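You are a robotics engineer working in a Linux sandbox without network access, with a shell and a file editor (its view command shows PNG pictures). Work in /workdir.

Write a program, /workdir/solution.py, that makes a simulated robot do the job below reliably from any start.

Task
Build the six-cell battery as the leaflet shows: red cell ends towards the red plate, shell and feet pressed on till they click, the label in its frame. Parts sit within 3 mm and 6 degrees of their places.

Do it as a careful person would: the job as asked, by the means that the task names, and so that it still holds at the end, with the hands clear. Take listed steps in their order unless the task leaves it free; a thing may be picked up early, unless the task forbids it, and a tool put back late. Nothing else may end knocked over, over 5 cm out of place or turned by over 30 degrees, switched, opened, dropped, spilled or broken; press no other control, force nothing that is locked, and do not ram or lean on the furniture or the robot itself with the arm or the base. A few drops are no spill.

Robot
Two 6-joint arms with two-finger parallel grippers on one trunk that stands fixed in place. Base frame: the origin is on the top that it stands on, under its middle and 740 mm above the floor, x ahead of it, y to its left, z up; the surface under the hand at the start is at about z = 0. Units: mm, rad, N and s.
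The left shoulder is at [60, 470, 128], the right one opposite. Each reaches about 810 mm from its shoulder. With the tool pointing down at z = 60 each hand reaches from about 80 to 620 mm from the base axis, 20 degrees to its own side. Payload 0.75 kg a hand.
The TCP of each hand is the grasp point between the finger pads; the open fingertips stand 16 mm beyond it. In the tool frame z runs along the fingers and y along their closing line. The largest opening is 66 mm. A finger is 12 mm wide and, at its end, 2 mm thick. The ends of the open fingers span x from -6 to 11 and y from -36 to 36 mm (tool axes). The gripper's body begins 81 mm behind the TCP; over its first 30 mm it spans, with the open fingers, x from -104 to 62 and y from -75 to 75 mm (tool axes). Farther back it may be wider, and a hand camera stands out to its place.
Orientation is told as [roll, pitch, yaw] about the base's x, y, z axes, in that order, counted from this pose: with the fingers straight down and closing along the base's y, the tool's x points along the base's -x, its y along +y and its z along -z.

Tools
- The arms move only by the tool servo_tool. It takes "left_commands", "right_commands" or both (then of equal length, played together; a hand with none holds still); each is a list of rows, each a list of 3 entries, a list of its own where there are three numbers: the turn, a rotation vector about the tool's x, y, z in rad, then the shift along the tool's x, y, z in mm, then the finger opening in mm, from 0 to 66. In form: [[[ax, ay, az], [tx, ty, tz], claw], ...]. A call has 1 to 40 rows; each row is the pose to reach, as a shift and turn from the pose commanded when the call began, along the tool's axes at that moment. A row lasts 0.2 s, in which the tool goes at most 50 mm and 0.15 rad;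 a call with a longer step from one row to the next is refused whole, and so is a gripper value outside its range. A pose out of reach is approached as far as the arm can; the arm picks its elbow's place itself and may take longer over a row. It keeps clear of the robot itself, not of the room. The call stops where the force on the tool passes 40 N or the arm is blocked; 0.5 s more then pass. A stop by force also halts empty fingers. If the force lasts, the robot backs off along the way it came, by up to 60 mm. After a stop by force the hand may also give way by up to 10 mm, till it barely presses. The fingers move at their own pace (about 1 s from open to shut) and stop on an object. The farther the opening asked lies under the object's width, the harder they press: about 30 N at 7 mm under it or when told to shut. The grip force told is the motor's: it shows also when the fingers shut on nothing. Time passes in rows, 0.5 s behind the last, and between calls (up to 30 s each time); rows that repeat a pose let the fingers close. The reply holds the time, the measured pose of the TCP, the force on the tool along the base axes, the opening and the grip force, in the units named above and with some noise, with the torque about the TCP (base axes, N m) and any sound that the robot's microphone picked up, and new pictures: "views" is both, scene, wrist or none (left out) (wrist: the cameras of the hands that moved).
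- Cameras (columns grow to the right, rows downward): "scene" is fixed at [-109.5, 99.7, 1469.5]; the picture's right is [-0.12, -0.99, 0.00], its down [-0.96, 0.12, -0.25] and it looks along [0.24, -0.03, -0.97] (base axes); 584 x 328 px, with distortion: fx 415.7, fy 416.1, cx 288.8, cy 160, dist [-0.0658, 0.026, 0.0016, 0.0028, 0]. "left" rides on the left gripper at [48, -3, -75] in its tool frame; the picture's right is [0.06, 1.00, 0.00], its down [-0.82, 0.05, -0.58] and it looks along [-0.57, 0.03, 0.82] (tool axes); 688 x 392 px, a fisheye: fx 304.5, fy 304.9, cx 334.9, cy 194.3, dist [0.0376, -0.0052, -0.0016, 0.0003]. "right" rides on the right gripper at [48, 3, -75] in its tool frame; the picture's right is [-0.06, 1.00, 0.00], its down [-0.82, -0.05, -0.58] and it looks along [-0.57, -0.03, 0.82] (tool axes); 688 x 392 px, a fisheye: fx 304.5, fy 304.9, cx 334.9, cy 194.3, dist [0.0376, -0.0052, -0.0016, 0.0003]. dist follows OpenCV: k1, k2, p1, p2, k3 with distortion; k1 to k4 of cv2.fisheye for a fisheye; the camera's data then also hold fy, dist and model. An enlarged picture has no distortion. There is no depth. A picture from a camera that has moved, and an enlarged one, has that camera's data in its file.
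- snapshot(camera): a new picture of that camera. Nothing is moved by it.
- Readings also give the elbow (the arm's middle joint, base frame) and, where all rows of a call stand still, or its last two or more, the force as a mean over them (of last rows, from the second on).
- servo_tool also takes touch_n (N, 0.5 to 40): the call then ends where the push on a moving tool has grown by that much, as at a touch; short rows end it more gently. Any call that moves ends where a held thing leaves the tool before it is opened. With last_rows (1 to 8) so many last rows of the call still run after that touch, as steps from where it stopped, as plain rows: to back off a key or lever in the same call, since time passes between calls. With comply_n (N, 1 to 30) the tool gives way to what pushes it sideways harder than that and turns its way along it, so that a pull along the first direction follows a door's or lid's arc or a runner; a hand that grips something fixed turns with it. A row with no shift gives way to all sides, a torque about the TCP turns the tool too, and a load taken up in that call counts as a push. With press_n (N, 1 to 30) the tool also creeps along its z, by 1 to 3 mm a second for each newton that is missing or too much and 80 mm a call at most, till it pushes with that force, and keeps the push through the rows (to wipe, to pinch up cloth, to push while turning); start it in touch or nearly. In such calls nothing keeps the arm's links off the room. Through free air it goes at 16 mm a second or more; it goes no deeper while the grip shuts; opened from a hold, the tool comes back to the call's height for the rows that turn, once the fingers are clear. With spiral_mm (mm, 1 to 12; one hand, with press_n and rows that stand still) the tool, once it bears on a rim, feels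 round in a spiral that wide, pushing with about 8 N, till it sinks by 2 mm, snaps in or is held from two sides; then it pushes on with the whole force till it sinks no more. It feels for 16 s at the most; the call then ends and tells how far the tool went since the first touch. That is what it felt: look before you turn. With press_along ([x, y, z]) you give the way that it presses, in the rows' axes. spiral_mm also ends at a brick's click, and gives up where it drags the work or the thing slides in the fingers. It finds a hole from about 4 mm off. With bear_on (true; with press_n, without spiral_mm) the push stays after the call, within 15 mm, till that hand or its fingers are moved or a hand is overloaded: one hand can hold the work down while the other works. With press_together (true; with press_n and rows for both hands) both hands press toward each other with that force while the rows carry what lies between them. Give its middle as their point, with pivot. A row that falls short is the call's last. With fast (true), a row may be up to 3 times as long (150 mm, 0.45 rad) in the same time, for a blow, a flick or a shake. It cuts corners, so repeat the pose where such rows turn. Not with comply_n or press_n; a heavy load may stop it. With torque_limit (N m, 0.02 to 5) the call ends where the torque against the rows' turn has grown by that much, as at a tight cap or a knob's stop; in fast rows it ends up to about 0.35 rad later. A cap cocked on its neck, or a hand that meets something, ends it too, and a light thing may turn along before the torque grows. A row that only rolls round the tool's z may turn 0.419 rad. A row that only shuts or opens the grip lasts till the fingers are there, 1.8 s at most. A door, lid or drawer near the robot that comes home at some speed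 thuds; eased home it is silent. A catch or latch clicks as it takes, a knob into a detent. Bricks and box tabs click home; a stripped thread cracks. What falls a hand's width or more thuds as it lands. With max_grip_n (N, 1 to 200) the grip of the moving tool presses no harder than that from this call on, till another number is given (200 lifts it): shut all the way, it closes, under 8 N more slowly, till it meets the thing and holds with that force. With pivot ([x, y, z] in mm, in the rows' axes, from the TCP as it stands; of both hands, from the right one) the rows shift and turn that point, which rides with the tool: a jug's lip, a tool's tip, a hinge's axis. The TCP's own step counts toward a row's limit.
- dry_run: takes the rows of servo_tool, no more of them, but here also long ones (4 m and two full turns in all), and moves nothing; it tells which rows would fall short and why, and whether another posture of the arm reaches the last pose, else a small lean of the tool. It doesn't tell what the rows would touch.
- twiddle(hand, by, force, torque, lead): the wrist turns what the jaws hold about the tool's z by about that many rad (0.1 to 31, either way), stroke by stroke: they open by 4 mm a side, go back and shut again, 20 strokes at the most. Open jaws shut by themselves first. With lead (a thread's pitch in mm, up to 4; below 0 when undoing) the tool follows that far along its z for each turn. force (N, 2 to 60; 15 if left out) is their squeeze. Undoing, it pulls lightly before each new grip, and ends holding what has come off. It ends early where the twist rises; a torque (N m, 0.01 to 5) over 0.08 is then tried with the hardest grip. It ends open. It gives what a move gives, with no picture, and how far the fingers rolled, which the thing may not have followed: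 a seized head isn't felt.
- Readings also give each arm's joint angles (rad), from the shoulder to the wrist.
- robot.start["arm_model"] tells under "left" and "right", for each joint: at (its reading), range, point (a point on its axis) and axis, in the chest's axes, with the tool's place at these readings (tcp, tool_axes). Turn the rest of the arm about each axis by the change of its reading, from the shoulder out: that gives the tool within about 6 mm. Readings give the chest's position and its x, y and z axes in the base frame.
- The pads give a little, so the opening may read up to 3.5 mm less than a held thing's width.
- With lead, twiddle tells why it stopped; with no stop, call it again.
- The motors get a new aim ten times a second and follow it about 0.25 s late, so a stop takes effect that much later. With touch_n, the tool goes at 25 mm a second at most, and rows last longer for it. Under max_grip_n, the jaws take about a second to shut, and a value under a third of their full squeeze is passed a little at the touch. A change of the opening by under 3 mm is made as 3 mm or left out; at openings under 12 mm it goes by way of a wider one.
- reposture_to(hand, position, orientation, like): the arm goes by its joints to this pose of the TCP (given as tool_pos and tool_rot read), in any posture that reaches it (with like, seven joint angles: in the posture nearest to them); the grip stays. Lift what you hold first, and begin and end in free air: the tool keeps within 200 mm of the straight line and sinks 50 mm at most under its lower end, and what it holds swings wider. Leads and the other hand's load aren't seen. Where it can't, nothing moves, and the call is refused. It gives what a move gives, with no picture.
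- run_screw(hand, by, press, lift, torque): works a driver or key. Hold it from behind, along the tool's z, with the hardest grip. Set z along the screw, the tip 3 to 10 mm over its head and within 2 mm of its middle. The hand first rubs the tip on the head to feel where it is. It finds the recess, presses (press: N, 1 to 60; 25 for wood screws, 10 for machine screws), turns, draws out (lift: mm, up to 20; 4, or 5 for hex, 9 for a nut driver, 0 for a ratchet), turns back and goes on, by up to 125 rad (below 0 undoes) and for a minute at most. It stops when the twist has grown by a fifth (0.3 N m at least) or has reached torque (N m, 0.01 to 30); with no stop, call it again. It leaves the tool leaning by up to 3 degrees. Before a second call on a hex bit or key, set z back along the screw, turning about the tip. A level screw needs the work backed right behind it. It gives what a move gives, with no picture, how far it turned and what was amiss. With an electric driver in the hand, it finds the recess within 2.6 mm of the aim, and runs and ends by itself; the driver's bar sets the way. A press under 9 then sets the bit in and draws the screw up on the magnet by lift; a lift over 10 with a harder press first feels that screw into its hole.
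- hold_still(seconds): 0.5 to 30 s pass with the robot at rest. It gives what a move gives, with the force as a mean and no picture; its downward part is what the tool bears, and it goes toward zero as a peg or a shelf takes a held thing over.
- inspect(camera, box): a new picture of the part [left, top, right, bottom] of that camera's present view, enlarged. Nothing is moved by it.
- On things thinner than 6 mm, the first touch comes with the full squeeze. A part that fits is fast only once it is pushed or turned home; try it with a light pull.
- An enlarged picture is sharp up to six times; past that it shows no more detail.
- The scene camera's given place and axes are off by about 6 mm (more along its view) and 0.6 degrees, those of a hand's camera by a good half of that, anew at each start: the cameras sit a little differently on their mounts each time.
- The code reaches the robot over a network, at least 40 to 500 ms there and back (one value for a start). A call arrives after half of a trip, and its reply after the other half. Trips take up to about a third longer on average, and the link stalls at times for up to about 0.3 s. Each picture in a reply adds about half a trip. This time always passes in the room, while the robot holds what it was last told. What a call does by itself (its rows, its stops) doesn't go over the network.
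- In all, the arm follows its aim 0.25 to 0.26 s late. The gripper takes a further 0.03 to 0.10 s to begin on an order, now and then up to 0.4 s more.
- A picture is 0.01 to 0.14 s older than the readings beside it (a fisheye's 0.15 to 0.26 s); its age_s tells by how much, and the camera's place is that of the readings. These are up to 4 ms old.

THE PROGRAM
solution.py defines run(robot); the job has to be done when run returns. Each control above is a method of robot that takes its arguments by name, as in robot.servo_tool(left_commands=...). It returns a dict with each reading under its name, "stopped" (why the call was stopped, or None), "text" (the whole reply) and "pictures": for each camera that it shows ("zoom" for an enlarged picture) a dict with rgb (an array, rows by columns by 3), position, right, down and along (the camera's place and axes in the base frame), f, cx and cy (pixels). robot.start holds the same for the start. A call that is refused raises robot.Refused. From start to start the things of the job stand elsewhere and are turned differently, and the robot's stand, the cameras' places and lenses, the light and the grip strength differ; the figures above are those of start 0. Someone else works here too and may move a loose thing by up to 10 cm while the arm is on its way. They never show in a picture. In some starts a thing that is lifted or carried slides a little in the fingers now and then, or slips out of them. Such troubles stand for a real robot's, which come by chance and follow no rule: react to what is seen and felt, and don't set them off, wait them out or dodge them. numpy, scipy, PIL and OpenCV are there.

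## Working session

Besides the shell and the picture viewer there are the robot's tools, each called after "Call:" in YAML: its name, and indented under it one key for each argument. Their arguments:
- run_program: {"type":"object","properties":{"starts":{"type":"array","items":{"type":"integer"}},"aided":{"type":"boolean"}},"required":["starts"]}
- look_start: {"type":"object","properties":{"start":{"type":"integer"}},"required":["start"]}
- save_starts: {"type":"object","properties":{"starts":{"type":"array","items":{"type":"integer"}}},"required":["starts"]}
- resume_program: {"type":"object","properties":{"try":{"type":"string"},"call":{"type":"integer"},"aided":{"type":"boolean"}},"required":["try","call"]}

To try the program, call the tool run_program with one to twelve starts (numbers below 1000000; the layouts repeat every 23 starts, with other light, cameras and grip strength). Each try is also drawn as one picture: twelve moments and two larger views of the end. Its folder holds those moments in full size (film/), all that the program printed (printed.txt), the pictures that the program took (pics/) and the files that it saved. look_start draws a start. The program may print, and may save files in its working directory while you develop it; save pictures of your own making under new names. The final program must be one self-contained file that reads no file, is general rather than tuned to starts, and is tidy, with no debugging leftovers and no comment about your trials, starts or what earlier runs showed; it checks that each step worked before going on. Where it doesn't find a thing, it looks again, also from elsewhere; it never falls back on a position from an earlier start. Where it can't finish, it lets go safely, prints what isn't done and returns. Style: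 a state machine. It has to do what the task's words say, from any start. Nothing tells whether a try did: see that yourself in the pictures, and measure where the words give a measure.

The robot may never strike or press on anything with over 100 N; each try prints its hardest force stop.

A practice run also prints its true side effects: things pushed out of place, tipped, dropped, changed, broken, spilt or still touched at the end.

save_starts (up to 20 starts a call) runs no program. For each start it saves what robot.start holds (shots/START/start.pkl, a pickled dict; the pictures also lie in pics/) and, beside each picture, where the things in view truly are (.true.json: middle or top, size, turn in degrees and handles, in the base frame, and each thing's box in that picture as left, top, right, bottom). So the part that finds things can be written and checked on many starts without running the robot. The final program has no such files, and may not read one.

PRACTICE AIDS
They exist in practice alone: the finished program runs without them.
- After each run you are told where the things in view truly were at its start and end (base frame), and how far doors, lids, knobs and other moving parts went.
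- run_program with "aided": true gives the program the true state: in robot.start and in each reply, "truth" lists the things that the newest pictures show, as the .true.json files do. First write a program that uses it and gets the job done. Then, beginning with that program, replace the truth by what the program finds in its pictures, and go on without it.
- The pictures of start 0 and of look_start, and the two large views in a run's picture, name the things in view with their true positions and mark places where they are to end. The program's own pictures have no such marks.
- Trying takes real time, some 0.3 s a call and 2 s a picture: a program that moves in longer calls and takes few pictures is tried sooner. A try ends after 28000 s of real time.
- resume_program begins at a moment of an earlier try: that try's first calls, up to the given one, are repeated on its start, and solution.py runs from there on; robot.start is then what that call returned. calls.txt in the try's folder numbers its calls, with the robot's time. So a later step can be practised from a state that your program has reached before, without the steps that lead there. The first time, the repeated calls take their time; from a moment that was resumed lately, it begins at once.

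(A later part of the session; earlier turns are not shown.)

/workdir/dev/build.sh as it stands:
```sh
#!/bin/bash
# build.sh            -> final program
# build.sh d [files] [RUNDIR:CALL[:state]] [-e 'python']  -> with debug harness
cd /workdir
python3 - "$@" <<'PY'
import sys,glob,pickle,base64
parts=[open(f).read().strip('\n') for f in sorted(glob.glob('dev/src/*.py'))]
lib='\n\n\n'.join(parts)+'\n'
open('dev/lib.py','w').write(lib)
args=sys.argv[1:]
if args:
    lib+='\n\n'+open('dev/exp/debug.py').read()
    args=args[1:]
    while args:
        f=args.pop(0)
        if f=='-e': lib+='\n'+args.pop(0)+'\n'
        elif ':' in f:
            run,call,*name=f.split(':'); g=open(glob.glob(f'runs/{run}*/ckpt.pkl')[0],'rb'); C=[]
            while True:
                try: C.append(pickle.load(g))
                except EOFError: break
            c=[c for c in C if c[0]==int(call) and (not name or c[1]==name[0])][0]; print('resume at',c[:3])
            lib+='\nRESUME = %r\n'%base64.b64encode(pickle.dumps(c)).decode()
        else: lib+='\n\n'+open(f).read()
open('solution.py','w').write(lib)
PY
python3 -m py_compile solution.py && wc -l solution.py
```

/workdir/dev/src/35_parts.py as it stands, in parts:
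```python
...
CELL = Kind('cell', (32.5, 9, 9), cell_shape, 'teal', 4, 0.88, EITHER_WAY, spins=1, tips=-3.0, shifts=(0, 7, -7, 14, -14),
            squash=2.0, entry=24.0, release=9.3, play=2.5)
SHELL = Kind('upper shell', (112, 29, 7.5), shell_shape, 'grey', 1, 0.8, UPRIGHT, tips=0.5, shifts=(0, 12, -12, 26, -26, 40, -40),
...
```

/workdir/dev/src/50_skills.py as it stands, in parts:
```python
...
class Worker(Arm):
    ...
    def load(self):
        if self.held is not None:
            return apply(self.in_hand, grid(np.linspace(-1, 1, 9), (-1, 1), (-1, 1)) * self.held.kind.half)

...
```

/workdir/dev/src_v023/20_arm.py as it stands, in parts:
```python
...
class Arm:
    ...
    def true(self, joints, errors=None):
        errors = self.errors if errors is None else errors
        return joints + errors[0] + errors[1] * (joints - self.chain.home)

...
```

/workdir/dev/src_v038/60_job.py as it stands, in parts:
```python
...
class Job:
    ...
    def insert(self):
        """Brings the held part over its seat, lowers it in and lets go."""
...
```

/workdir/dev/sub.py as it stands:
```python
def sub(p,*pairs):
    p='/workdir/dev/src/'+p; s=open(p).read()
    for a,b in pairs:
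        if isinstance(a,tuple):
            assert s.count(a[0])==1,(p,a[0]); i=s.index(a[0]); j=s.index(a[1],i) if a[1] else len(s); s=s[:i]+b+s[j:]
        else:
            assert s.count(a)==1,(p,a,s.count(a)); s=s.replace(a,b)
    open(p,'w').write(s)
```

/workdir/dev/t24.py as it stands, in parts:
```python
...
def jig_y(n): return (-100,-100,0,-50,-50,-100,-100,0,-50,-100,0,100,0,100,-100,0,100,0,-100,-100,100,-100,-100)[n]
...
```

```bash
cd /workdir; python - <<'EOF'
import sys; sys.path.insert(0,'/workdir/dev')
from sub import sub
sub('35_parts.py',("release=9.3, play=2.5","release=9.3, play=3.0"))
EOF
cat dev/src/40_bench.py; cat dev/src/45_plans.py
```

```text
# --------------------------------------------------------------------------- what stands on the bench

DISPENSER_TOP = 75.0
SHELL_TOP = 31.0


class Part:
    def __init__(self, kind, frame, score):
        self.kind, self.pose, self.score, self.seat = kind, frame, score, None
        self.failures = []  # the arms that have failed to take it, each with its tool's pose

    @property
    def place(self):
        return self.pose[:3, 3]

    @property
    def toppled(self):
        return abs(self.pose[2, 2]) < 0.55

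    def box(self):
        return Box(self.pose, self.kind.half, 1.0)

    def wariness(self, arm, tool):
        """The cost of taking it in a way that is like one that has failed."""
        return sum(4 + 10 * ramp(0.3 - angle_between(tool, tried), 0.3) for other, tried in self.failures if other is arm)


class Seat:
    """A part's place in the battery, in the jig's frame."""

    def __init__(self, step, kind, x, y, z, yaw=0.0):
        self.step, self.kind, self.pose = step, kind, flat_pose(x, y, z, yaw)
        self.part, self.pressed = None, False


def leaflet_seats():
    """The seats in the leaflet's order."""
    plates = zip((BLACK_PLATE, WHITE_PLATE, WHITE_PLATE, RED_PLATE), (-105, -35, 35, 105))
    return ([Seat(2, kind, x, -4.0, 19, np.pi / 2) for kind, x in plates]
            + [Seat(3, BOARD, -30, 22.25, 19), Seat(3, CONNECTOR, 70, 22.25, 19)]
            + [Seat(4, CELL, bay, lane, 19) for bay in BAYS[::-1] for lane in LANES[::-1]]
            + [Seat(5, SHELL, 0, 0.45, SHELL_TOP - 7.5)]
            + [Seat(6, FOOT, x, 0.45, SHELL_TOP + 4) for x in (-90, 90)]
            + [Seat(7, LABEL, 0, 0.45, SHELL_TOP)])


class Box:
    """Something to keep away from by a margin."""

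    def __init__(self, frame, half, margin):
        self.place, self.inverse, self.half, self.margin = frame[:3, 3], inverse(frame), np.array(half, float), margin

    def clearance(self, points):
        outside = np.abs(apply(self.inverse, points)) - self.half
        return np.linalg.norm(np.maximum(outside, 0), axis=-1) + np.minimum(outside.max(-1), 0) - self.margin


FINGER_SKIN = np.array([(x, y, TIP[2] - up) for up in (0, 3, 6, 10, 15, 22, 30, 38, 45, 52, 60, 75)
                        for x in np.linspace(-2 - 0.36 * up, 8 + 0.19 * up, 4) for y in (0.1 * up, 1.5 + 0.46 * up)])
HAND_SKIN = np.vstack([grid((-40, -6, 28), np.linspace(-78, 78, 9), (-75, -105)), grid((38, 62), (-22, 0, 22), (-72, -100)),
                       grid((-120, -90, -60), (-25, 0, 25), (-94, -145)), grid((-35, 35), (-35, 35), (-160, -200, -235))])


def hand_points(tool, width):
    """Points on the skin of the hand; those of the fingers come first."""
    finger = FINGER_SKIN + (0, width / 2, 0)
    return apply(tool, np.vstack([finger, finger * (1, -1, 1), HAND_SKIN]))


def hand_boxes(tool):
    """The fingers, the rail, the cameras and the wrist of a hand."""
    return [Box(tool @ pose(middle), half, 5) for middle, half in (((0, 0, -30), (20, 30, 46)), ((-6, 0, -90), (34, 78, 15)),
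                                                                   ((-29, 0, -110), (91, 25, 38)), ((0, 0, -190), (35, 35, 45)))]


class Bench:
    """The parts, the seats and all that the hands must keep clear of."""

    CELLS = grid(np.arange(-100, 760, 5), np.arange(-700, 700, 5), (0,)).reshape(172, 280, 3)

    def __init__(self):
        self.jig, self.parts, self.seats = None, [], leaflet_seats()
        self.walls, self.snags = [], []
        self.bare, self.top = np.zeros(self.CELLS.shape[:2], np.float32), None
        self.fixtures = {'trunk': Box(pose(), (0, 0, 600), 42), 'flange': Box(pose(), (48, 48, 16), 3)}

    def note_arm(self, arm):
        foot = pose(arm.chain.shoulder * (1, 1, 0))
        self.fixtures[arm.side + ' plate'] = Box(foot, (92, 92, 20), 5)
        self.fixtures[arm.side + ' base'] = Box(foot, (0, 0, 135), 118)

    def goal(self, seat):
        return self.jig @ seat.pose

    def seated(self, seat, frame):
        """The pose of its seat, if a part at that pose lies in it or only waits to be pressed; else None."""
        kind = seat.kind
        ends = grid((-kind.half[0], kind.half[0]), (0,), (0,) if kind is CELL else (0, kind.half[2]))
        for goal in (self.goal(seat) @ spin for spin in kind.spins):
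            miss = apply(frame, ends) - apply(goal, ends)
            if np.abs(miss[:, :2]).max() < 2.8 and miss[:, 2].max() < 2.8 + (0 if seat.pressed else kind.release + kind.play):
                return goal
        return None

    def loose(self, kind):
        return [part for part in self.parts if part.kind is kind and part.seat is None]

    def open_seats(self, kind):
        return [seat for seat in self.seats if seat.kind is kind and seat.part is None]

    def is_fitted(self, kind, place):
        return any(part.seat and part.kind is kind and np.linalg.norm((part.place - place)[:2]) < 9 for part in self.parts)

    def in_jig(self, place):
        return (np.abs(apply(inverse(self.jig), place)[:2]) < (128, 45)).all()

    def may_lie(self, place):
        """Whether a part could lie loose there."""
        return self.top.clearance(place) < 0 and all(box.clearance(place) + box.margin > 3 for box in self.fixtures.values())

    def boxes(self, ignore=(), jig=True):
        boxes = list(self.fixtures.values()) + self.walls + self.snags + [part.box() for part in self.parts if part not in ignore]
        if jig and self.jig is not None:
            boxes += [Box(self.jig, (112, 29, 22), 1), Box(self.jig, (126, 43, 14), 1)]
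        return boxes

    def clearance(self, tool, width, boxes, load=None):
        """The least room that the hand, and the points of its load, have at that pose."""
        points = hand_points(tool, width)
        room = min(points[:, 2].min() + 2, points[2 * len(FINGER_SKIN):, 2].min() - 12)
        points = points if load is None else np.vstack([points, apply(tool, load)])
        near = [box for box in boxes if box.clearance(tool[:3, 3]) < 260]
        return min([room] + [box.clearance(points).min() for box in near])

    def fixture_room(self, tool, width):
        points = hand_points(tool, width)
        return min(box.clearance(points).min() for box in self.fixtures.values())

    def hidden(self, points, eye):
        """How many of these points the fixtures hide from the eye."""
        sights = np.linspace(points, eye, 40)[2:]
        return np.any([box.clearance(sights) + box.margin < 0 for box in self.fixtures.values()], (0, 1)).sum()

    def note_bare(self, view):
        """Marks where the picture shows the bare bench."""
        blue = view.sample('blue', view.project(self.CELLS), 0) * view.sees(self.CELLS)
        self.bare = np.maximum(self.bare, blue * (np.linalg.norm(self.CELLS - view.pose[:3, 3], axis=2) < 1.8 * view.height))

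    def is_bare(self, points):
        return lookup(self.bare, ((points - self.CELLS[0, 0]) / 5)[..., 1::-1]) > 0.5

    def find_edges(self):
        """The bench's top is the box round the largest bare patch; the room's walls are behind it and on its right."""
        mask = cv2.morphologyEx((self.bare > 0.5).astype(np.uint8), cv2.MORPH_OPEN, disc(3))
        labels = cv2.connectedComponents(mask)[1]
        if not labels.any():
            raise Trouble('the bench is not seen')
        points = self.CELLS[labels == 1 + np.bincount(labels.ravel())[1:].argmax()]
        self.top = Box(pose((points.max(0) + points.min(0)) / 2), np.ptp(points, axis=0) / 2 + 100 * UP, 0)
        self.walls = [Box(pose((points[:, 0].max() + 110, 0, 0)), (100, 900, 900), 0),
                      Box(pose((0, points[:, 1].min() - 150, 0)), (900, 100, 900), 0)]

    def find_leaflet(self, views):
        """The leaflet hides a long strip of the bench, with bare bench before it and at its ends."""
        hidden = grid((10, 50, 90), np.linspace(-200, 200, 21), (0,))
        bare = np.vstack([grid((-12,), np.linspace(-200, 200, 21), (0,)), grid((10, 30, 50, 70, 90), (-225, 225), (0,))])
        frames = np.array([flat_pose(x, y, 0, yaw) for x, y, yaw in grid(range(350, 650, 10), range(-460, 470, 10), (-0.2, 0, 0.2))])
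        share = [self.is_bare(carried(frames, points)).mean(1) for points in (bare, hidden)]
        guess = frames[np.argmax(share[0] - 2 * share[1])]
        fit = Fit(leaflet_shape, views, guess, (6, 10, 2, 0.003, 0.03, 0.04)).run(600)
        if fit.lines > 0.3:
            self.fixtures['leaflet'] = Box(fit.pose @ LEAFLET_SHEET @ pose((5, 0, 0)), (5, 210, 149), 8)
            self.fixtures['stand'] = Box(fit.pose @ pose((100, 0, 0)), (95, 210, 16), 3)
        return fit

    def note_dispenser(self, label):
        level = flat_pose(*label[:2, 3], 0, yaw_of(label))
        self.fixtures['dispenser'] = Box(level @ pose((36, 0, 0)), (54, 58, DISPENSER_TOP), 4)
        self.fixtures['peel bar'] = Box(level @ pose((-18, 0, 0)), (5, 50, DISPENSER_TOP), 1.5)
        self.fixtures['overhang'] = Box(level @ pose((-30, 0, 0)), (15, 19, DISPENSER_TOP + 1), 6)

    def note_snags(self, places):
        """Places where something unseen held up the fingertips."""
        self.snags += [Box(pose(place), (0, 0, 0), 3) for place in places]

    def overlapping(self, kind, frame):
        """The loose parts that lie where a part of that kind would at that pose."""
        box = Box(frame, kind.half, 3)
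        return [part for part in self.parts if part.seat is None and (part.kind is LABEL) == (kind is LABEL)
                and (min(part.box().clearance(frame[:3, 3]) - 2, box.clearance(part.place)) < 0
                     or part.kind is kind and np.linalg.norm((part.place - frame[:3, 3])[:2]) < 13)]

    def note(self, kind, fit):
        """Takes in a sighting: a new part, or a better pose for a known one."""
        others = self.overlapping(kind, fit.pose)
        if not any(part.score >= fit.score + 0.25 * (part.kind is not kind) for part in others):
            self.forget([part for part in others if fit.score > part.score + 0.25 * (part.kind is not kind)])
            self.parts.append(Part(kind, fit.pose, fit.score))

    def forget(self, parts):
        self.parts = [part for part in self.parts if part not in parts]
# --------------------------------------------------------------------------- choosing an arm and a hold

LEANS = (0.0, 0.15, -0.15, 0.3, -0.3, 0.42, -0.42, 0.55, -0.55)
RELAY = 9.0  # the cost of standing a part on the bench and taking it anew

# A plan: the arm; the turn from the part's pose to its pose in the shut fingers, and the tool's pose in that;
# and the pose to bring it to, or None if it has to go by way of the bench.
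Plan = namedtuple('Plan', 'cost arm turn hold goal')
NO_PLAN = Plan(np.inf, None, None, None, None)


def holding(along, tips, yaw=0.0, lean=0.0):
    """The tool's pose in the frame of a part that it holds from above."""
    return tool_pose((along, 0, tips + 4 * abs(np.sin(lean))), yaw, lean) @ pose(-TIP)


def thickness(kind, hold):
    return 2 * kind.half[np.abs(hold[:3, 1]).argmax()]


def handing_place(kind):
    """How far from a part's middle each of two hands holds it."""
    return min(kind.half[0] - 9, 14)


def holds(part):
    """The ways to take a part, each with its cost and whether it also serves to put the part in."""
    kind = part.kind
    if part.toppled:
        upright = pose(axes=rotation((np.sign(part.pose[2, 1]) * -np.pi / 2, 0, 0)))
        return [(upright @ holding(way * handing_place(kind), 1.0 - kind.half[1], yaw, lean), 10 * abs(lean), True)
                for way in (1, -1) for yaw in (0, np.pi) for lean in LEANS[:7]]
    ways = [(holding(along, kind.tips, yaw, lean), abs(along) / 7 + 10 * abs(lean), abs(lean) < 0.5)
            for along in kind.shifts for yaw in ((0, np.pi) if kind is CELL else (0,)) for lean in LEANS]
    if kind is CELL:
        ways += [(pose(axes=rotation((roll, 0, 0))) @ hold, cost + 2.5, serves) for hold, cost, serves in ways for roll in (0.2, -0.2)]
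    if kind in PLATES + (CONNECTOR,):
        ways += [(holding(0, -2.0, np.pi / 2, lean), 3 + 10 * abs(lean), False) for lean in LEANS]
    if kind is CONNECTOR:
        ways += [(holding(0, 3.5, np.pi / 2, lean), 6 + 35 * abs(lean), True) for lean in LEANS[:5]]
    return ways


def turns(part):
    """The turns by which the fingers may come at a part, each with its cost; a roll tips any but a cell a little."""
    kind = part.kind
    rolls = {CELL: ((0.2, 1.6), (0.4, 3.2), (0.55, 20)), SHELL: ((0.06, 6), (0.14, 30)), FOOT: ()}
    rolls = rolls.get(kind, ((0.13, 30),) if part.toppled else ((0.13, 6), (0.26, 30), (0.4, 50)))
    rolls = [(0, 0)] + [(way * roll, cost) for roll, cost in rolls for way in (1, -1)]
    return [(spin @ pose(axes=rotation((roll, 0, 0))), cost) for roll, cost in rolls
            for spin in kind.spins[:1 if part.toppled else None]]


def meetings(arm, hold):
    """The pose in which an arm holds out a toppled part, its top turned to the other arm."""
    frames = [pose((290, 0, 130), rotation((arm.sign * np.pi / 4, 0, 0)) @ rotation((0, 0, yaw))) for yaw in (0, np.pi)]
    return [frame for frame in frames if (frame @ hold)[2, 2] < 0]


def cheapest(options):
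    return min(options, key=lambda option: option[0], default=(np.inf, None))


class Planner:
    """Plans for bringing a part to a seat."""

    def __init__(self, bench, arms, part, seat):
        self.bench, self.arms, self.part, self.seat = bench, arms, part, seat
        self.round_seat = bench.boxes([part] + [other for other in bench.parts if other.kind is CELL or not other.seat], jig=False)
        ways = [(arm, hold, cost, *(self.putting(arm, hold) if serves else (np.inf, None)))
                for arm in arms for hold, cost, serves in holds(part)]
        self.least = min(cost + put for _, _, cost, put, _ in ways)
        if self.least == np.inf:
            raise Trouble('the seat of the %s is out of reach' % part.kind.name)
        self.options = [Plan(cost + put - self.least, arm, None, hold, goal) if part.toppled or put < self.least + RELAY
                        else Plan(cost + RELAY, arm, None, hold, None) for arm, hold, cost, put, goal in ways]

    def putting(self, arm, hold):
        """The cost of putting the part in with that hold, and its pose then."""
        kind = self.part.kind
        goals = meetings(arm, hold) if self.part.toppled else [self.bench.goal(self.seat) @ spin for spin in kind.spins]
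        return cheapest((arm.cost(goal @ pose(kind.release * UP) @ hold, thickness(kind, hold) + 5, self.round_seat), goal)
                        for goal in goals)

    def best(self, frame, arms):
        """The cheapest plan if the part lies at that pose."""
        boxes, best = self.bench.boxes([self.part]), NO_PLAN
        for option in sorted(self.options, key=lambda option: option.cost):
            for turn, cost in turns(self.part) if option.arm in arms else ():
                if option.cost + cost < best.cost:
                    tool = frame @ turn @ option.hold
                    cost += self.part.wariness(option.arm, tool)
                    cost += option.arm.cost(tool, thickness(self.part.kind, option.hold) + 8, boxes)
                    best = cheapest([best, option._replace(cost=option.cost + cost, turn=turn)])
        return best

    def resting_place(self, arm, hold):
        """A bare spot on which that arm can stand the part, and from which it gets to its seat most easily."""
        half, bench = self.part.kind.half, self.bench
        boxes, side = bench.boxes([self.part]), np.sign(bench.goal(self.seat)[1, 3])
        ground = grid(np.linspace(-1, 1, 9) * (half[0] + 10), np.linspace(-1, 1, 5) * (half[1] + 14), (-half[2],))
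        frames = np.array([flat_pose(x, y, half[2], yaw) for x, y, yaw in
                           grid(range(110, 450, 15), range(-300, 310, 15), np.arange(8) * np.pi / 4)])
        frames = frames[np.linalg.norm(carried(frames @ hold, np.array([[0, 0, -WRIST_TO_TCP]]))[:, 0] - arm.chain.shoulder, axis=1) < REACH - 14]
        frames = frames[bench.is_bare(carried(frames, ground)).all(1)]
        room = np.min([box.clearance(carried(frames, ground + 10 * UP)).min(1) for box in boxes], 0)
        order = np.argsort(np.abs(frames[:, 1, 3] - side * 25) / 15 - np.minimum(room, 25) / 6)
        best = (np.inf, None)
        for rank, frame in enumerate(frames[order][room[order] > 0][:500]):
            tool, opening = frame @ hold, thickness(self.part.kind, hold) + 14
            cost = arm.cost(tool, opening, boxes) + max(15 - bench.fixture_room(tool, opening), 0) / 4
            if cost < best[0]:
                cost += self.best(frame, self.arms).cost
            if cost < best[0] and arm.route(shifted(tool, UP * HOVER)) is not None:
                best = (cost, frame)
            if best[0] < 2 + rank / 40:
                break
        return best[1]
```

```bash
cd /workdir; dev/build.sh; (OMP_NUM_THREADS=1 timeout 500 python dev/t71.py 0 3 2>&1 | tail -8) & (OMP_NUM_THREADS=1 timeout 500 python dev/t82.py 0 2 0.03 2>&1 | tail -8); wait; python - <<'EOF'
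import json,glob
for s in range(23):
    f=glob.glob(f'/workdir/shots/{s}/pics/*scene*.true.json')[0]
    d=json.load(open(f))
    T=d if isinstance(d,list) else d.get('things',d)
    for t in T:
        if 'jig' in str(t.get('name','')).lower() or 'lower' in str(t.get('name','')).lower(): print(s,t.get('name'),t.get('middle',t.get('top')),end=' | ')
    print()
EOF
```

```text
2260 solution.py
  File "/workdir/dev/t82.py", line 2, in <module>
    from t71 import *
  File "/workdir/dev/t71.py", line 2, in <module>
    from t24 import *
  File "/workdir/dev/t24.py", line 4, in <module>
    ALL=pickle.load(open('layouts.pkl','rb'))
                    ~~~~^^^^^^^^^^^^^^^^^^^^
FileNotFoundError: [Errno 2] No such file or directory: 'layouts.pkl'
Traceback (most recent call last):
  File "/workdir/dev/t71.py", line 2, in <module>
    from t24 import *
  File "/workdir/dev/t24.py", line 4, in <module>
    ALL=pickle.load(open('layouts.pkl','rb'))
                    ~~~~^^^^^^^^^^^^^^^^^^^^
FileNotFoundError: [Errno 2] No such file or directory: 'layouts.pkl'





5 lower shell None | 
```

```bash
cd /workdir/dev; (OMP_NUM_THREADS=1 timeout 500 python t71.py 0 3 2>&1 | tail -8) & (OMP_NUM_THREADS=1 timeout 500 python t82.py 0 2 0.03 2>&1 | tail -8); wait; python - <<'EOF'
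import pickle
A=pickle.load(open('layouts.pkl','rb'))
print(type(A),len(A))
x=A[0] if isinstance(A,list) else A[list(A)[0]]
print(str(x)[:600])
EOF
```

```text
0 OK 1 {'relay': 2}  41s
1 OK 3 {'relay': 2}  55s
0 OK {'relay': 2}  29s
1 OK {'relay': 2}  42s
2 OK {'relay': 1}  34s
<class 'dict'> 23
[{'name': 'round cell', 'centre': [141.0, -19.0, 9.0], 'size': [65.0, 18.0, 18.0], 'yaw': 21.0, 'tilt': 0, 'foot_top_z': [0.0, 18.0], 'box': [137, -147, 198, -96]}, {'name': 'round cell', 'centre': [407.0, 22.0, 9.0], 'size': [65.0, 18.0, 18.0], 'yaw': 133.0, 'tilt': 0, 'foot_top_z': [0.0, 18.0], 'box': [162, 77, 211, 128]}, {'name': 'round cell', 'centre': [251.0, 324.0, 17.0], 'size': [65.0, 18.0, 18.0], 'yaw': -148.0, 'tilt': 3, 'foot_top_z': [6.0, 27.0], 'box': [488, -49, 533, 33]}, {'name': 'round cell', 'centre': [125.0, 132.0, 13.0], 'size': [65.0, 18.0, 18.0], 'yaw': -140.0, 'tilt': 6,
```

```bash
cd /workdir; grep -n "Y0\|y0" dev/t24.py | head -3; dev/build.sh d; cat dev/exp/debug.py | head -120
```

```text
8:    F=Fake(n); F.Refused=KeyError; J=Job(F); B=J.bench; y0=jig_y(n); B.jig=flat_pose(275,y0,0,-np.pi/2); B.bare[:]=(np.abs(B.CELLS[...,1]-y0)<650)&(B.CELLS[...,0]<700); B.find_edges()
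9:    lf=flat_pose(480,357+y0,0,0); B.fixtures['leaflet']=Box(lf @ LEAFLET_SHEET @ pose((5, 0, 0)), (5, 210, 149), 8); B.fixtures['stand']=Box(lf @ pose((100, 0, 0)), (95, 210, 16), 3)
18:    B.bare[np.abs(B.CELLS[...,:2]-(305,y0+290)).max(-1)<125]=0; B.bare[np.abs(B.CELLS[...,:2]-(305,y0-300)).max(-1)<130]=0
2375 solution.py
import pickle as _pickle, sys as _sys, time as _time, zlib as _zlib, base64 as _b64, io as _io, traceback as _tb
np.set_printoptions(precision=1, suppress=True, linewidth=200)
class D: calls = 0; t = 0; views = 0; job = None; truth = []; stop_at = None; state = ''; troubles = 0; said = set(); only = None
def log(*a):
    import re
    with open('log.txt', 'a') as f: print(re.sub(r'(?<=\S) +', ' ', ' '.join(map(str, a))).replace('[ ', '['), file=f)
def six(T): return np.r_[T[:3, 3], np.degrees(rotation_vector(T[:3, :3]))]
class Spy:
    def __init__(s, robot): s.r = robot; s.start = robot.start; s.Refused = robot.Refused
    def __getattr__(s, name):
        def call(**k):
            D.calls += 1
            r = getattr(s.r, name)(**k); D.t = r.get('t', D.t)
            if r.get('truth'): D.truth = r['truth']
            extra = [l for l in r['text'].split('\n') if not l.startswith(('t:', 'left_', 'right_', 'chest')) and 'picture' not in l and 'truth' not in l and 'joints allow' not in l and l.strip() not in ('', 'taken')]
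            extra = [l for l in extra if not l.startswith(('stops so far', 'hardest press')) or l not in D.said]; D.said.update(extra)
            if extra and name != 'inspect': log('      #%d %s: %s' % (D.calls, name, ' | '.join(extra)[:260]))
            return r
        return call
def keep(view, tag):
    d = {k: v for k, v in view.__dict__.items() if k not in ('arm', 'maps', 'lens')}
    d.update(side=view.arm.side, tag=tag, t=D.t, rgb=cv2.imencode('.jpg', view.rgb, [cv2.IMWRITE_JPEG_QUALITY, 97, cv2.IMWRITE_JPEG_SAMPLING_FACTOR, cv2.IMWRITE_JPEG_SAMPLING_FACTOR_444])[1], truth=D.truth, jig=D.job.calibration.jig if D.job else None)
    with open('views.pkl', 'ab') as f: _pickle.dump(d, f)
def wrap_method(cls, name, after):
    old = getattr(cls, name)
    def new(self, *a, **k):
        r = old(self, *a, **k); after(self, r, *a, **k); return r
    setattr(cls, name, new)
def _view(self, v, *a):
    v.id = D.views; D.views += 1; keep(v, D.state)
wrap_method(Arm, 'view', _view)
KIND_OF = {id(k.shape): k for k in (BLACK_PLATE, WHITE_PLATE, RED_PLATE, BOARD, CONNECTOR, CELL, SHELL, FOOT, LABEL)}
def truth_of(kind, place):
    word = {'upper shell': 'upper', 'board': 'protection'}.get(kind.name, kind.name.split()[0])
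    T = [t for t in D.truth if word in t['name']]
    return min(T, key=lambda t: np.linalg.norm(place - t['centre'])) if T else None
def note_fit(fit, caller):
    kind = KIND_OF.get(id(fit.shape))
    if kind is None and fit.views and caller in ('measure_hold', 'measure_end', 'smooth_label'):
        log('    flap %s v%d %.2f (%.2f %.2f)' % (caller, fit.views[0].id, fit.score, fit.lines, fit.colours), six(inverse(fit.guess) @ fit.pose))
    if kind is None or not fit.views: return log('    fit', caller, 'no view') if kind else None
    hand = np.allclose(fit.views[0].tool, np.eye(4))
    with open('fits.pkl', 'ab') as f: _pickle.dump(dict(kind=kind.name, ids=[v.id for v in fit.views], pose=fit.pose, guess=fit.guess, hand=hand, caller=caller, score=fit.score, spread=fit.spread), f)
    t = None if hand else truth_of(kind, fit.pose[:3, 3])
    log('    fit %s v%s %.2f (%.2f %.2f)' % (caller, [v.id for v in fit.views], fit.score, fit.lines, fit.colours), 'moved', six(inverse(fit.guess) @ fit.pose),
        *(['each', ['%.2f' % rating(fit.shape, v, fit.pose) for v in fit.views]] if len(fit.views) > 1 else []),
        *(['vs truth', fit.pose[:3, 3] - t['centre'], 'tilt', t['tilt']] if t else []))
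_run = Fit.run
def run_fit(self, *a, **k):
    _run(self, *a, **k); caller = _sys._getframe(1).f_code.co_name
    if caller == '<genexpr>' and _sys._getframe(2).f_code.co_name in ('measure_hold', 'measure_load'): caller = _sys._getframe(2).f_code.co_name
    if caller not in ('find', '<genexpr>', 'locate', '<listcomp>'): note_fit(self, caller)
    return self
Fit.run = run_fit
_locate = locate
def locate(*a, **k):
    fit = _locate(*a, **k); note_fit(fit, 'locate'); return fit
wrap_method(Arm, 'settle', lambda s, r, T, *a, **k: log('    settle', s.side[0], six(pose((s.pose - T)[:3, 3], s.pose[:3, :3] @ T[:3, :3].T)), '#%d' % D.calls))
wrap_method(Arm, 'descend', lambda s, r, T, *a, **k: log('    descend', (s.pose - T)[:3, 3], 'F', s.force, '#%d' % D.calls))
wrap_method(Arm, 'push', lambda s, r, T, F, *a, **k: log('    push %.0f' % F, (s.pose - T)[:3, 3], 'F', s.force, '#%d' % D.calls))
wrap_method(Arm, 'grip', lambda s, r, w, *a: log('    grip', s.side[0], round(w, 1), '->', s.width) if w < 66 else None)
def _plan(s, p, *a):
    log('    plan %s %.1f at' % (p.arm.side, p.cost), s.part.place, 'hold', apply(p.hold, TIP), 'lean %.2f roll %.2f' % (np.arccos(min(1, abs(p.hold[2, 2]))), np.arccos(min(1, p.turn[2, 2]))), 'relay' if p.goal is None else '')
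wrap_method(Job, 'plan', _plan)
class _P(_pickle.Pickler):
    def persistent_id(s, o):
        if isinstance(o, Spy): return 'robot'
        if isinstance(o, Kind): return 'kind:' + o.name
        if isinstance(o, type) and o.__module__ == Job.__module__: return 'class:' + o.__name__
    def reducer_override(s, o):
        if isinstance(o, View):
            d = dict(o.__dict__, maps={}, rgb=np.zeros(o.rgb.shape, np.uint8)); return object.__new__, (View,), d
        return NotImplemented
def checkpoint(job, name):
    f = _io.BytesIO(); _P(f).dump(job)
    with open('ckpt.pkl', 'ab') as g: _pickle.dump((D.calls, name, D.views, _zlib.compress(f.getvalue())), g)
def restore(robot, blob):
    class U(_pickle.Unpickler):
        def persistent_load(s, i):
            return robot if i == 'robot' else globals()[i[6:]] if i.startswith('class') else next(k for k in KIND_OF.values() if k.name == i[5:])
    return U(_io.BytesIO(_zlib.decompress(blob))).load()
STATES = [n for n in 'find_jig survey refine choose search fetch relay hand_over insert check feel press click take_label bring_label lay_label smooth_label recover accept finish'.split() if hasattr(Job, n)]
def _state(name):
    old = getattr(Job, name)
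    def new(self):
        D.state = name
        if name not in ('choose', 'accept'):
            log('#%d t%.0f cpu%.0f %s %s' % (D.calls, D.t, _time.process_time(), name, '' if self.seat is None else '%s %s' % (self.seat.kind.name, self.seat.pose[:2, 3])))
        checkpoint(self, name)
        if D.stop_at and D.stop_at(self, name): raise SystemExit
        try: r = old(self)
        except Exception as e:
            log('  !!', repr(e), '<-', ' '.join(f.name for f in _tb.extract_tb(e.__traceback__) if f.name != 'new')); raise
        if name in ('find_jig', 'refine'):
            c = self.calibration; m = c.residuals(c.values)[0] * 0.4
            log('    jig', c.jig[:3, 3], np.degrees(yaw_of(c.jig)).round(2), 'views', [len(c.sightings[a]) for a in self.arms], 'fingers', [len(c.tips[a]) for a in self.arms], 'med %.2f rms %.2f' % (np.median(abs(m)), m.std()))
        if name in ('survey', 'search'):
            log('    parts', ', '.join('%s %.2f (%d %d)%s' % (p.kind.name, p.score, *p.place[:2], ' T' * bool(p.toppled)) for p in self.bench.parts if p.seat is None), '| leaflet', 'leaflet' in self.bench.fixtures)
        return r
    new.__name__ = name
    setattr(Job, name, new)
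for _n in STATES: _state(_n)
RESUME = None
def begin(robot):
    robot = Spy(robot)
    if RESUME is None:
        D.job = Job(robot); return D.job, D.job.find_jig
    D.calls, name, D.views, blob = _pickle.loads(_b64.b64decode(RESUME))
    D.job = restore(robot, blob); return D.job, getattr(D.job, name)
def run(robot):
    job, state = begin(robot)
    job.run(state)
    print('calls', D.calls, 't', D.t, 'cpu %.0f' % _time.process_time())
```

```bash
cd /workdir/dev; python -c "
from t24 import *
print({n:jig_y(n) for n in range(23)})"; cat rep.py
```

```text
{0: -100, 1: -100, 2: 0, 3: -50, 4: -50, 5: -100, 6: -100, 7: 0, 8: -50, 9: -100, 10: 0, 11: 100, 12: 0, 13: 100, 14: -100, 15: 0, 16: 100, 17: 0, 18: -100, 19: -100, 20: 100, 21: -100, 22: -100}
# rep.py RUNPREFIX: short report of each run
from dv import *
import re,os
for d in sorted(glob.glob('/workdir/runs/%s*'%sys.argv[1])):
    if not os.path.exists(d+'/log.txt'): continue
    L=open(d+'/log.txt').read().split('\n'); state=''; print('==',os.path.basename(d),[l for l in L if l.startswith('#')][-1][:40])
    states=[l.split()[3] for l in L if l.startswith('#')]
    print('  ',{s:states.count(s) for s in ('search','relay','hand_over','recover') if s in states}, [l.strip()[4:] for l in L if l.startswith('    jig')][-1:])
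    tries=0
    for i,l in enumerate(L):
        if l.startswith('#'):
            if tries>1: print('   retries',tries,state)
            state=re.sub(r't\d+ cpu\d+ ','',l); tries=0
        if 'insert' in state and 'settle' in l: tries+=1
        if l.startswith('  !!'): print('  ',i+1,state,l.strip()[11:110])
        elif re.search(r'heard: (?!snap)|stops so far|hardest',l): print('  ',i+1,state,l.strip()[:130])
        m=re.match(r'    fit (locate|check|fetch) v\S+( \S+\])? (\S+) ',l)
    F=fits(os.path.basename(d)); low={}
    for f in F:
        k=KINDS_BY_NAME[f['kind']]; key=(f['caller'],f['kind']); low[key]=min(low.get(key,9),f['score']-k.sure)
    print('   low:',', '.join('%s %s %.2f'%(c,k,v) for (c,k),v in low.items() if v<{'locate':.08,'check':-.05,'measure_load':-.1}.get(c,0)))
    print('   label:',[l.split('(')[0].split()[-1]+l[l.index('['):] for l in L if 'flap smooth' in l], 'lays',sum('measure_end' in l for l in L))
    # truth of the inner parts when last seen, against the lower shell
    last={}
    for v in records(d+'/views.pkl'):
        for t in v['truth'] or []: last[t['name'],t.get('id',t.get('body')),round(t['centre'][0]/12) if 'cell' in t['name'] else 0,round(t['centre'][1]/45) ]=t if False else (v['id'],t)
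    T=[t for i,t in last.values() if t['name']=='lower shell']
    if T:
        c=np.array(max((x for x in last.values() if x[1]['name']=='lower shell'),key=lambda x:x[0])[1]['centre'])*(1,1,0); out=[]
        for s in leaflet_seats():
            g=apply(flat_pose(*c,-np.pi/2),s.pose[:3,3]); w={'upper shell':'upper','board':'protection'}.get(s.kind.name,s.kind.name.split()[0])
            C=[(i,t) for i,t in last.values() if w in t['name'] and 'feeder' not in t['name'] and np.linalg.norm((t['centre']-g)[:2])<9]
            if not C: out.append(s.kind.name+' unseen'); continue
            t=max(C,key=lambda x:x[0])[1]; e=t['centre']-g-(0,0,{'upper shell':2.5,'foot':1,'label':1}.get(s.kind.name,0)); yaw=(t['yaw']+90+180)%360-180 if s.kind is CELL else (t['yaw']+45)%90-45
            if np.linalg.norm(e)>1.9 or (s.kind is not FOOT and abs(yaw)>2) or (t['tilt']>2 and s.kind is not CELL): out.append('%s%d %s yaw %.0f tilt %d'%(s.kind.name,s.pose[0,3],e.round(1),yaw,t['tilt']))
        print('   off:',out)
```

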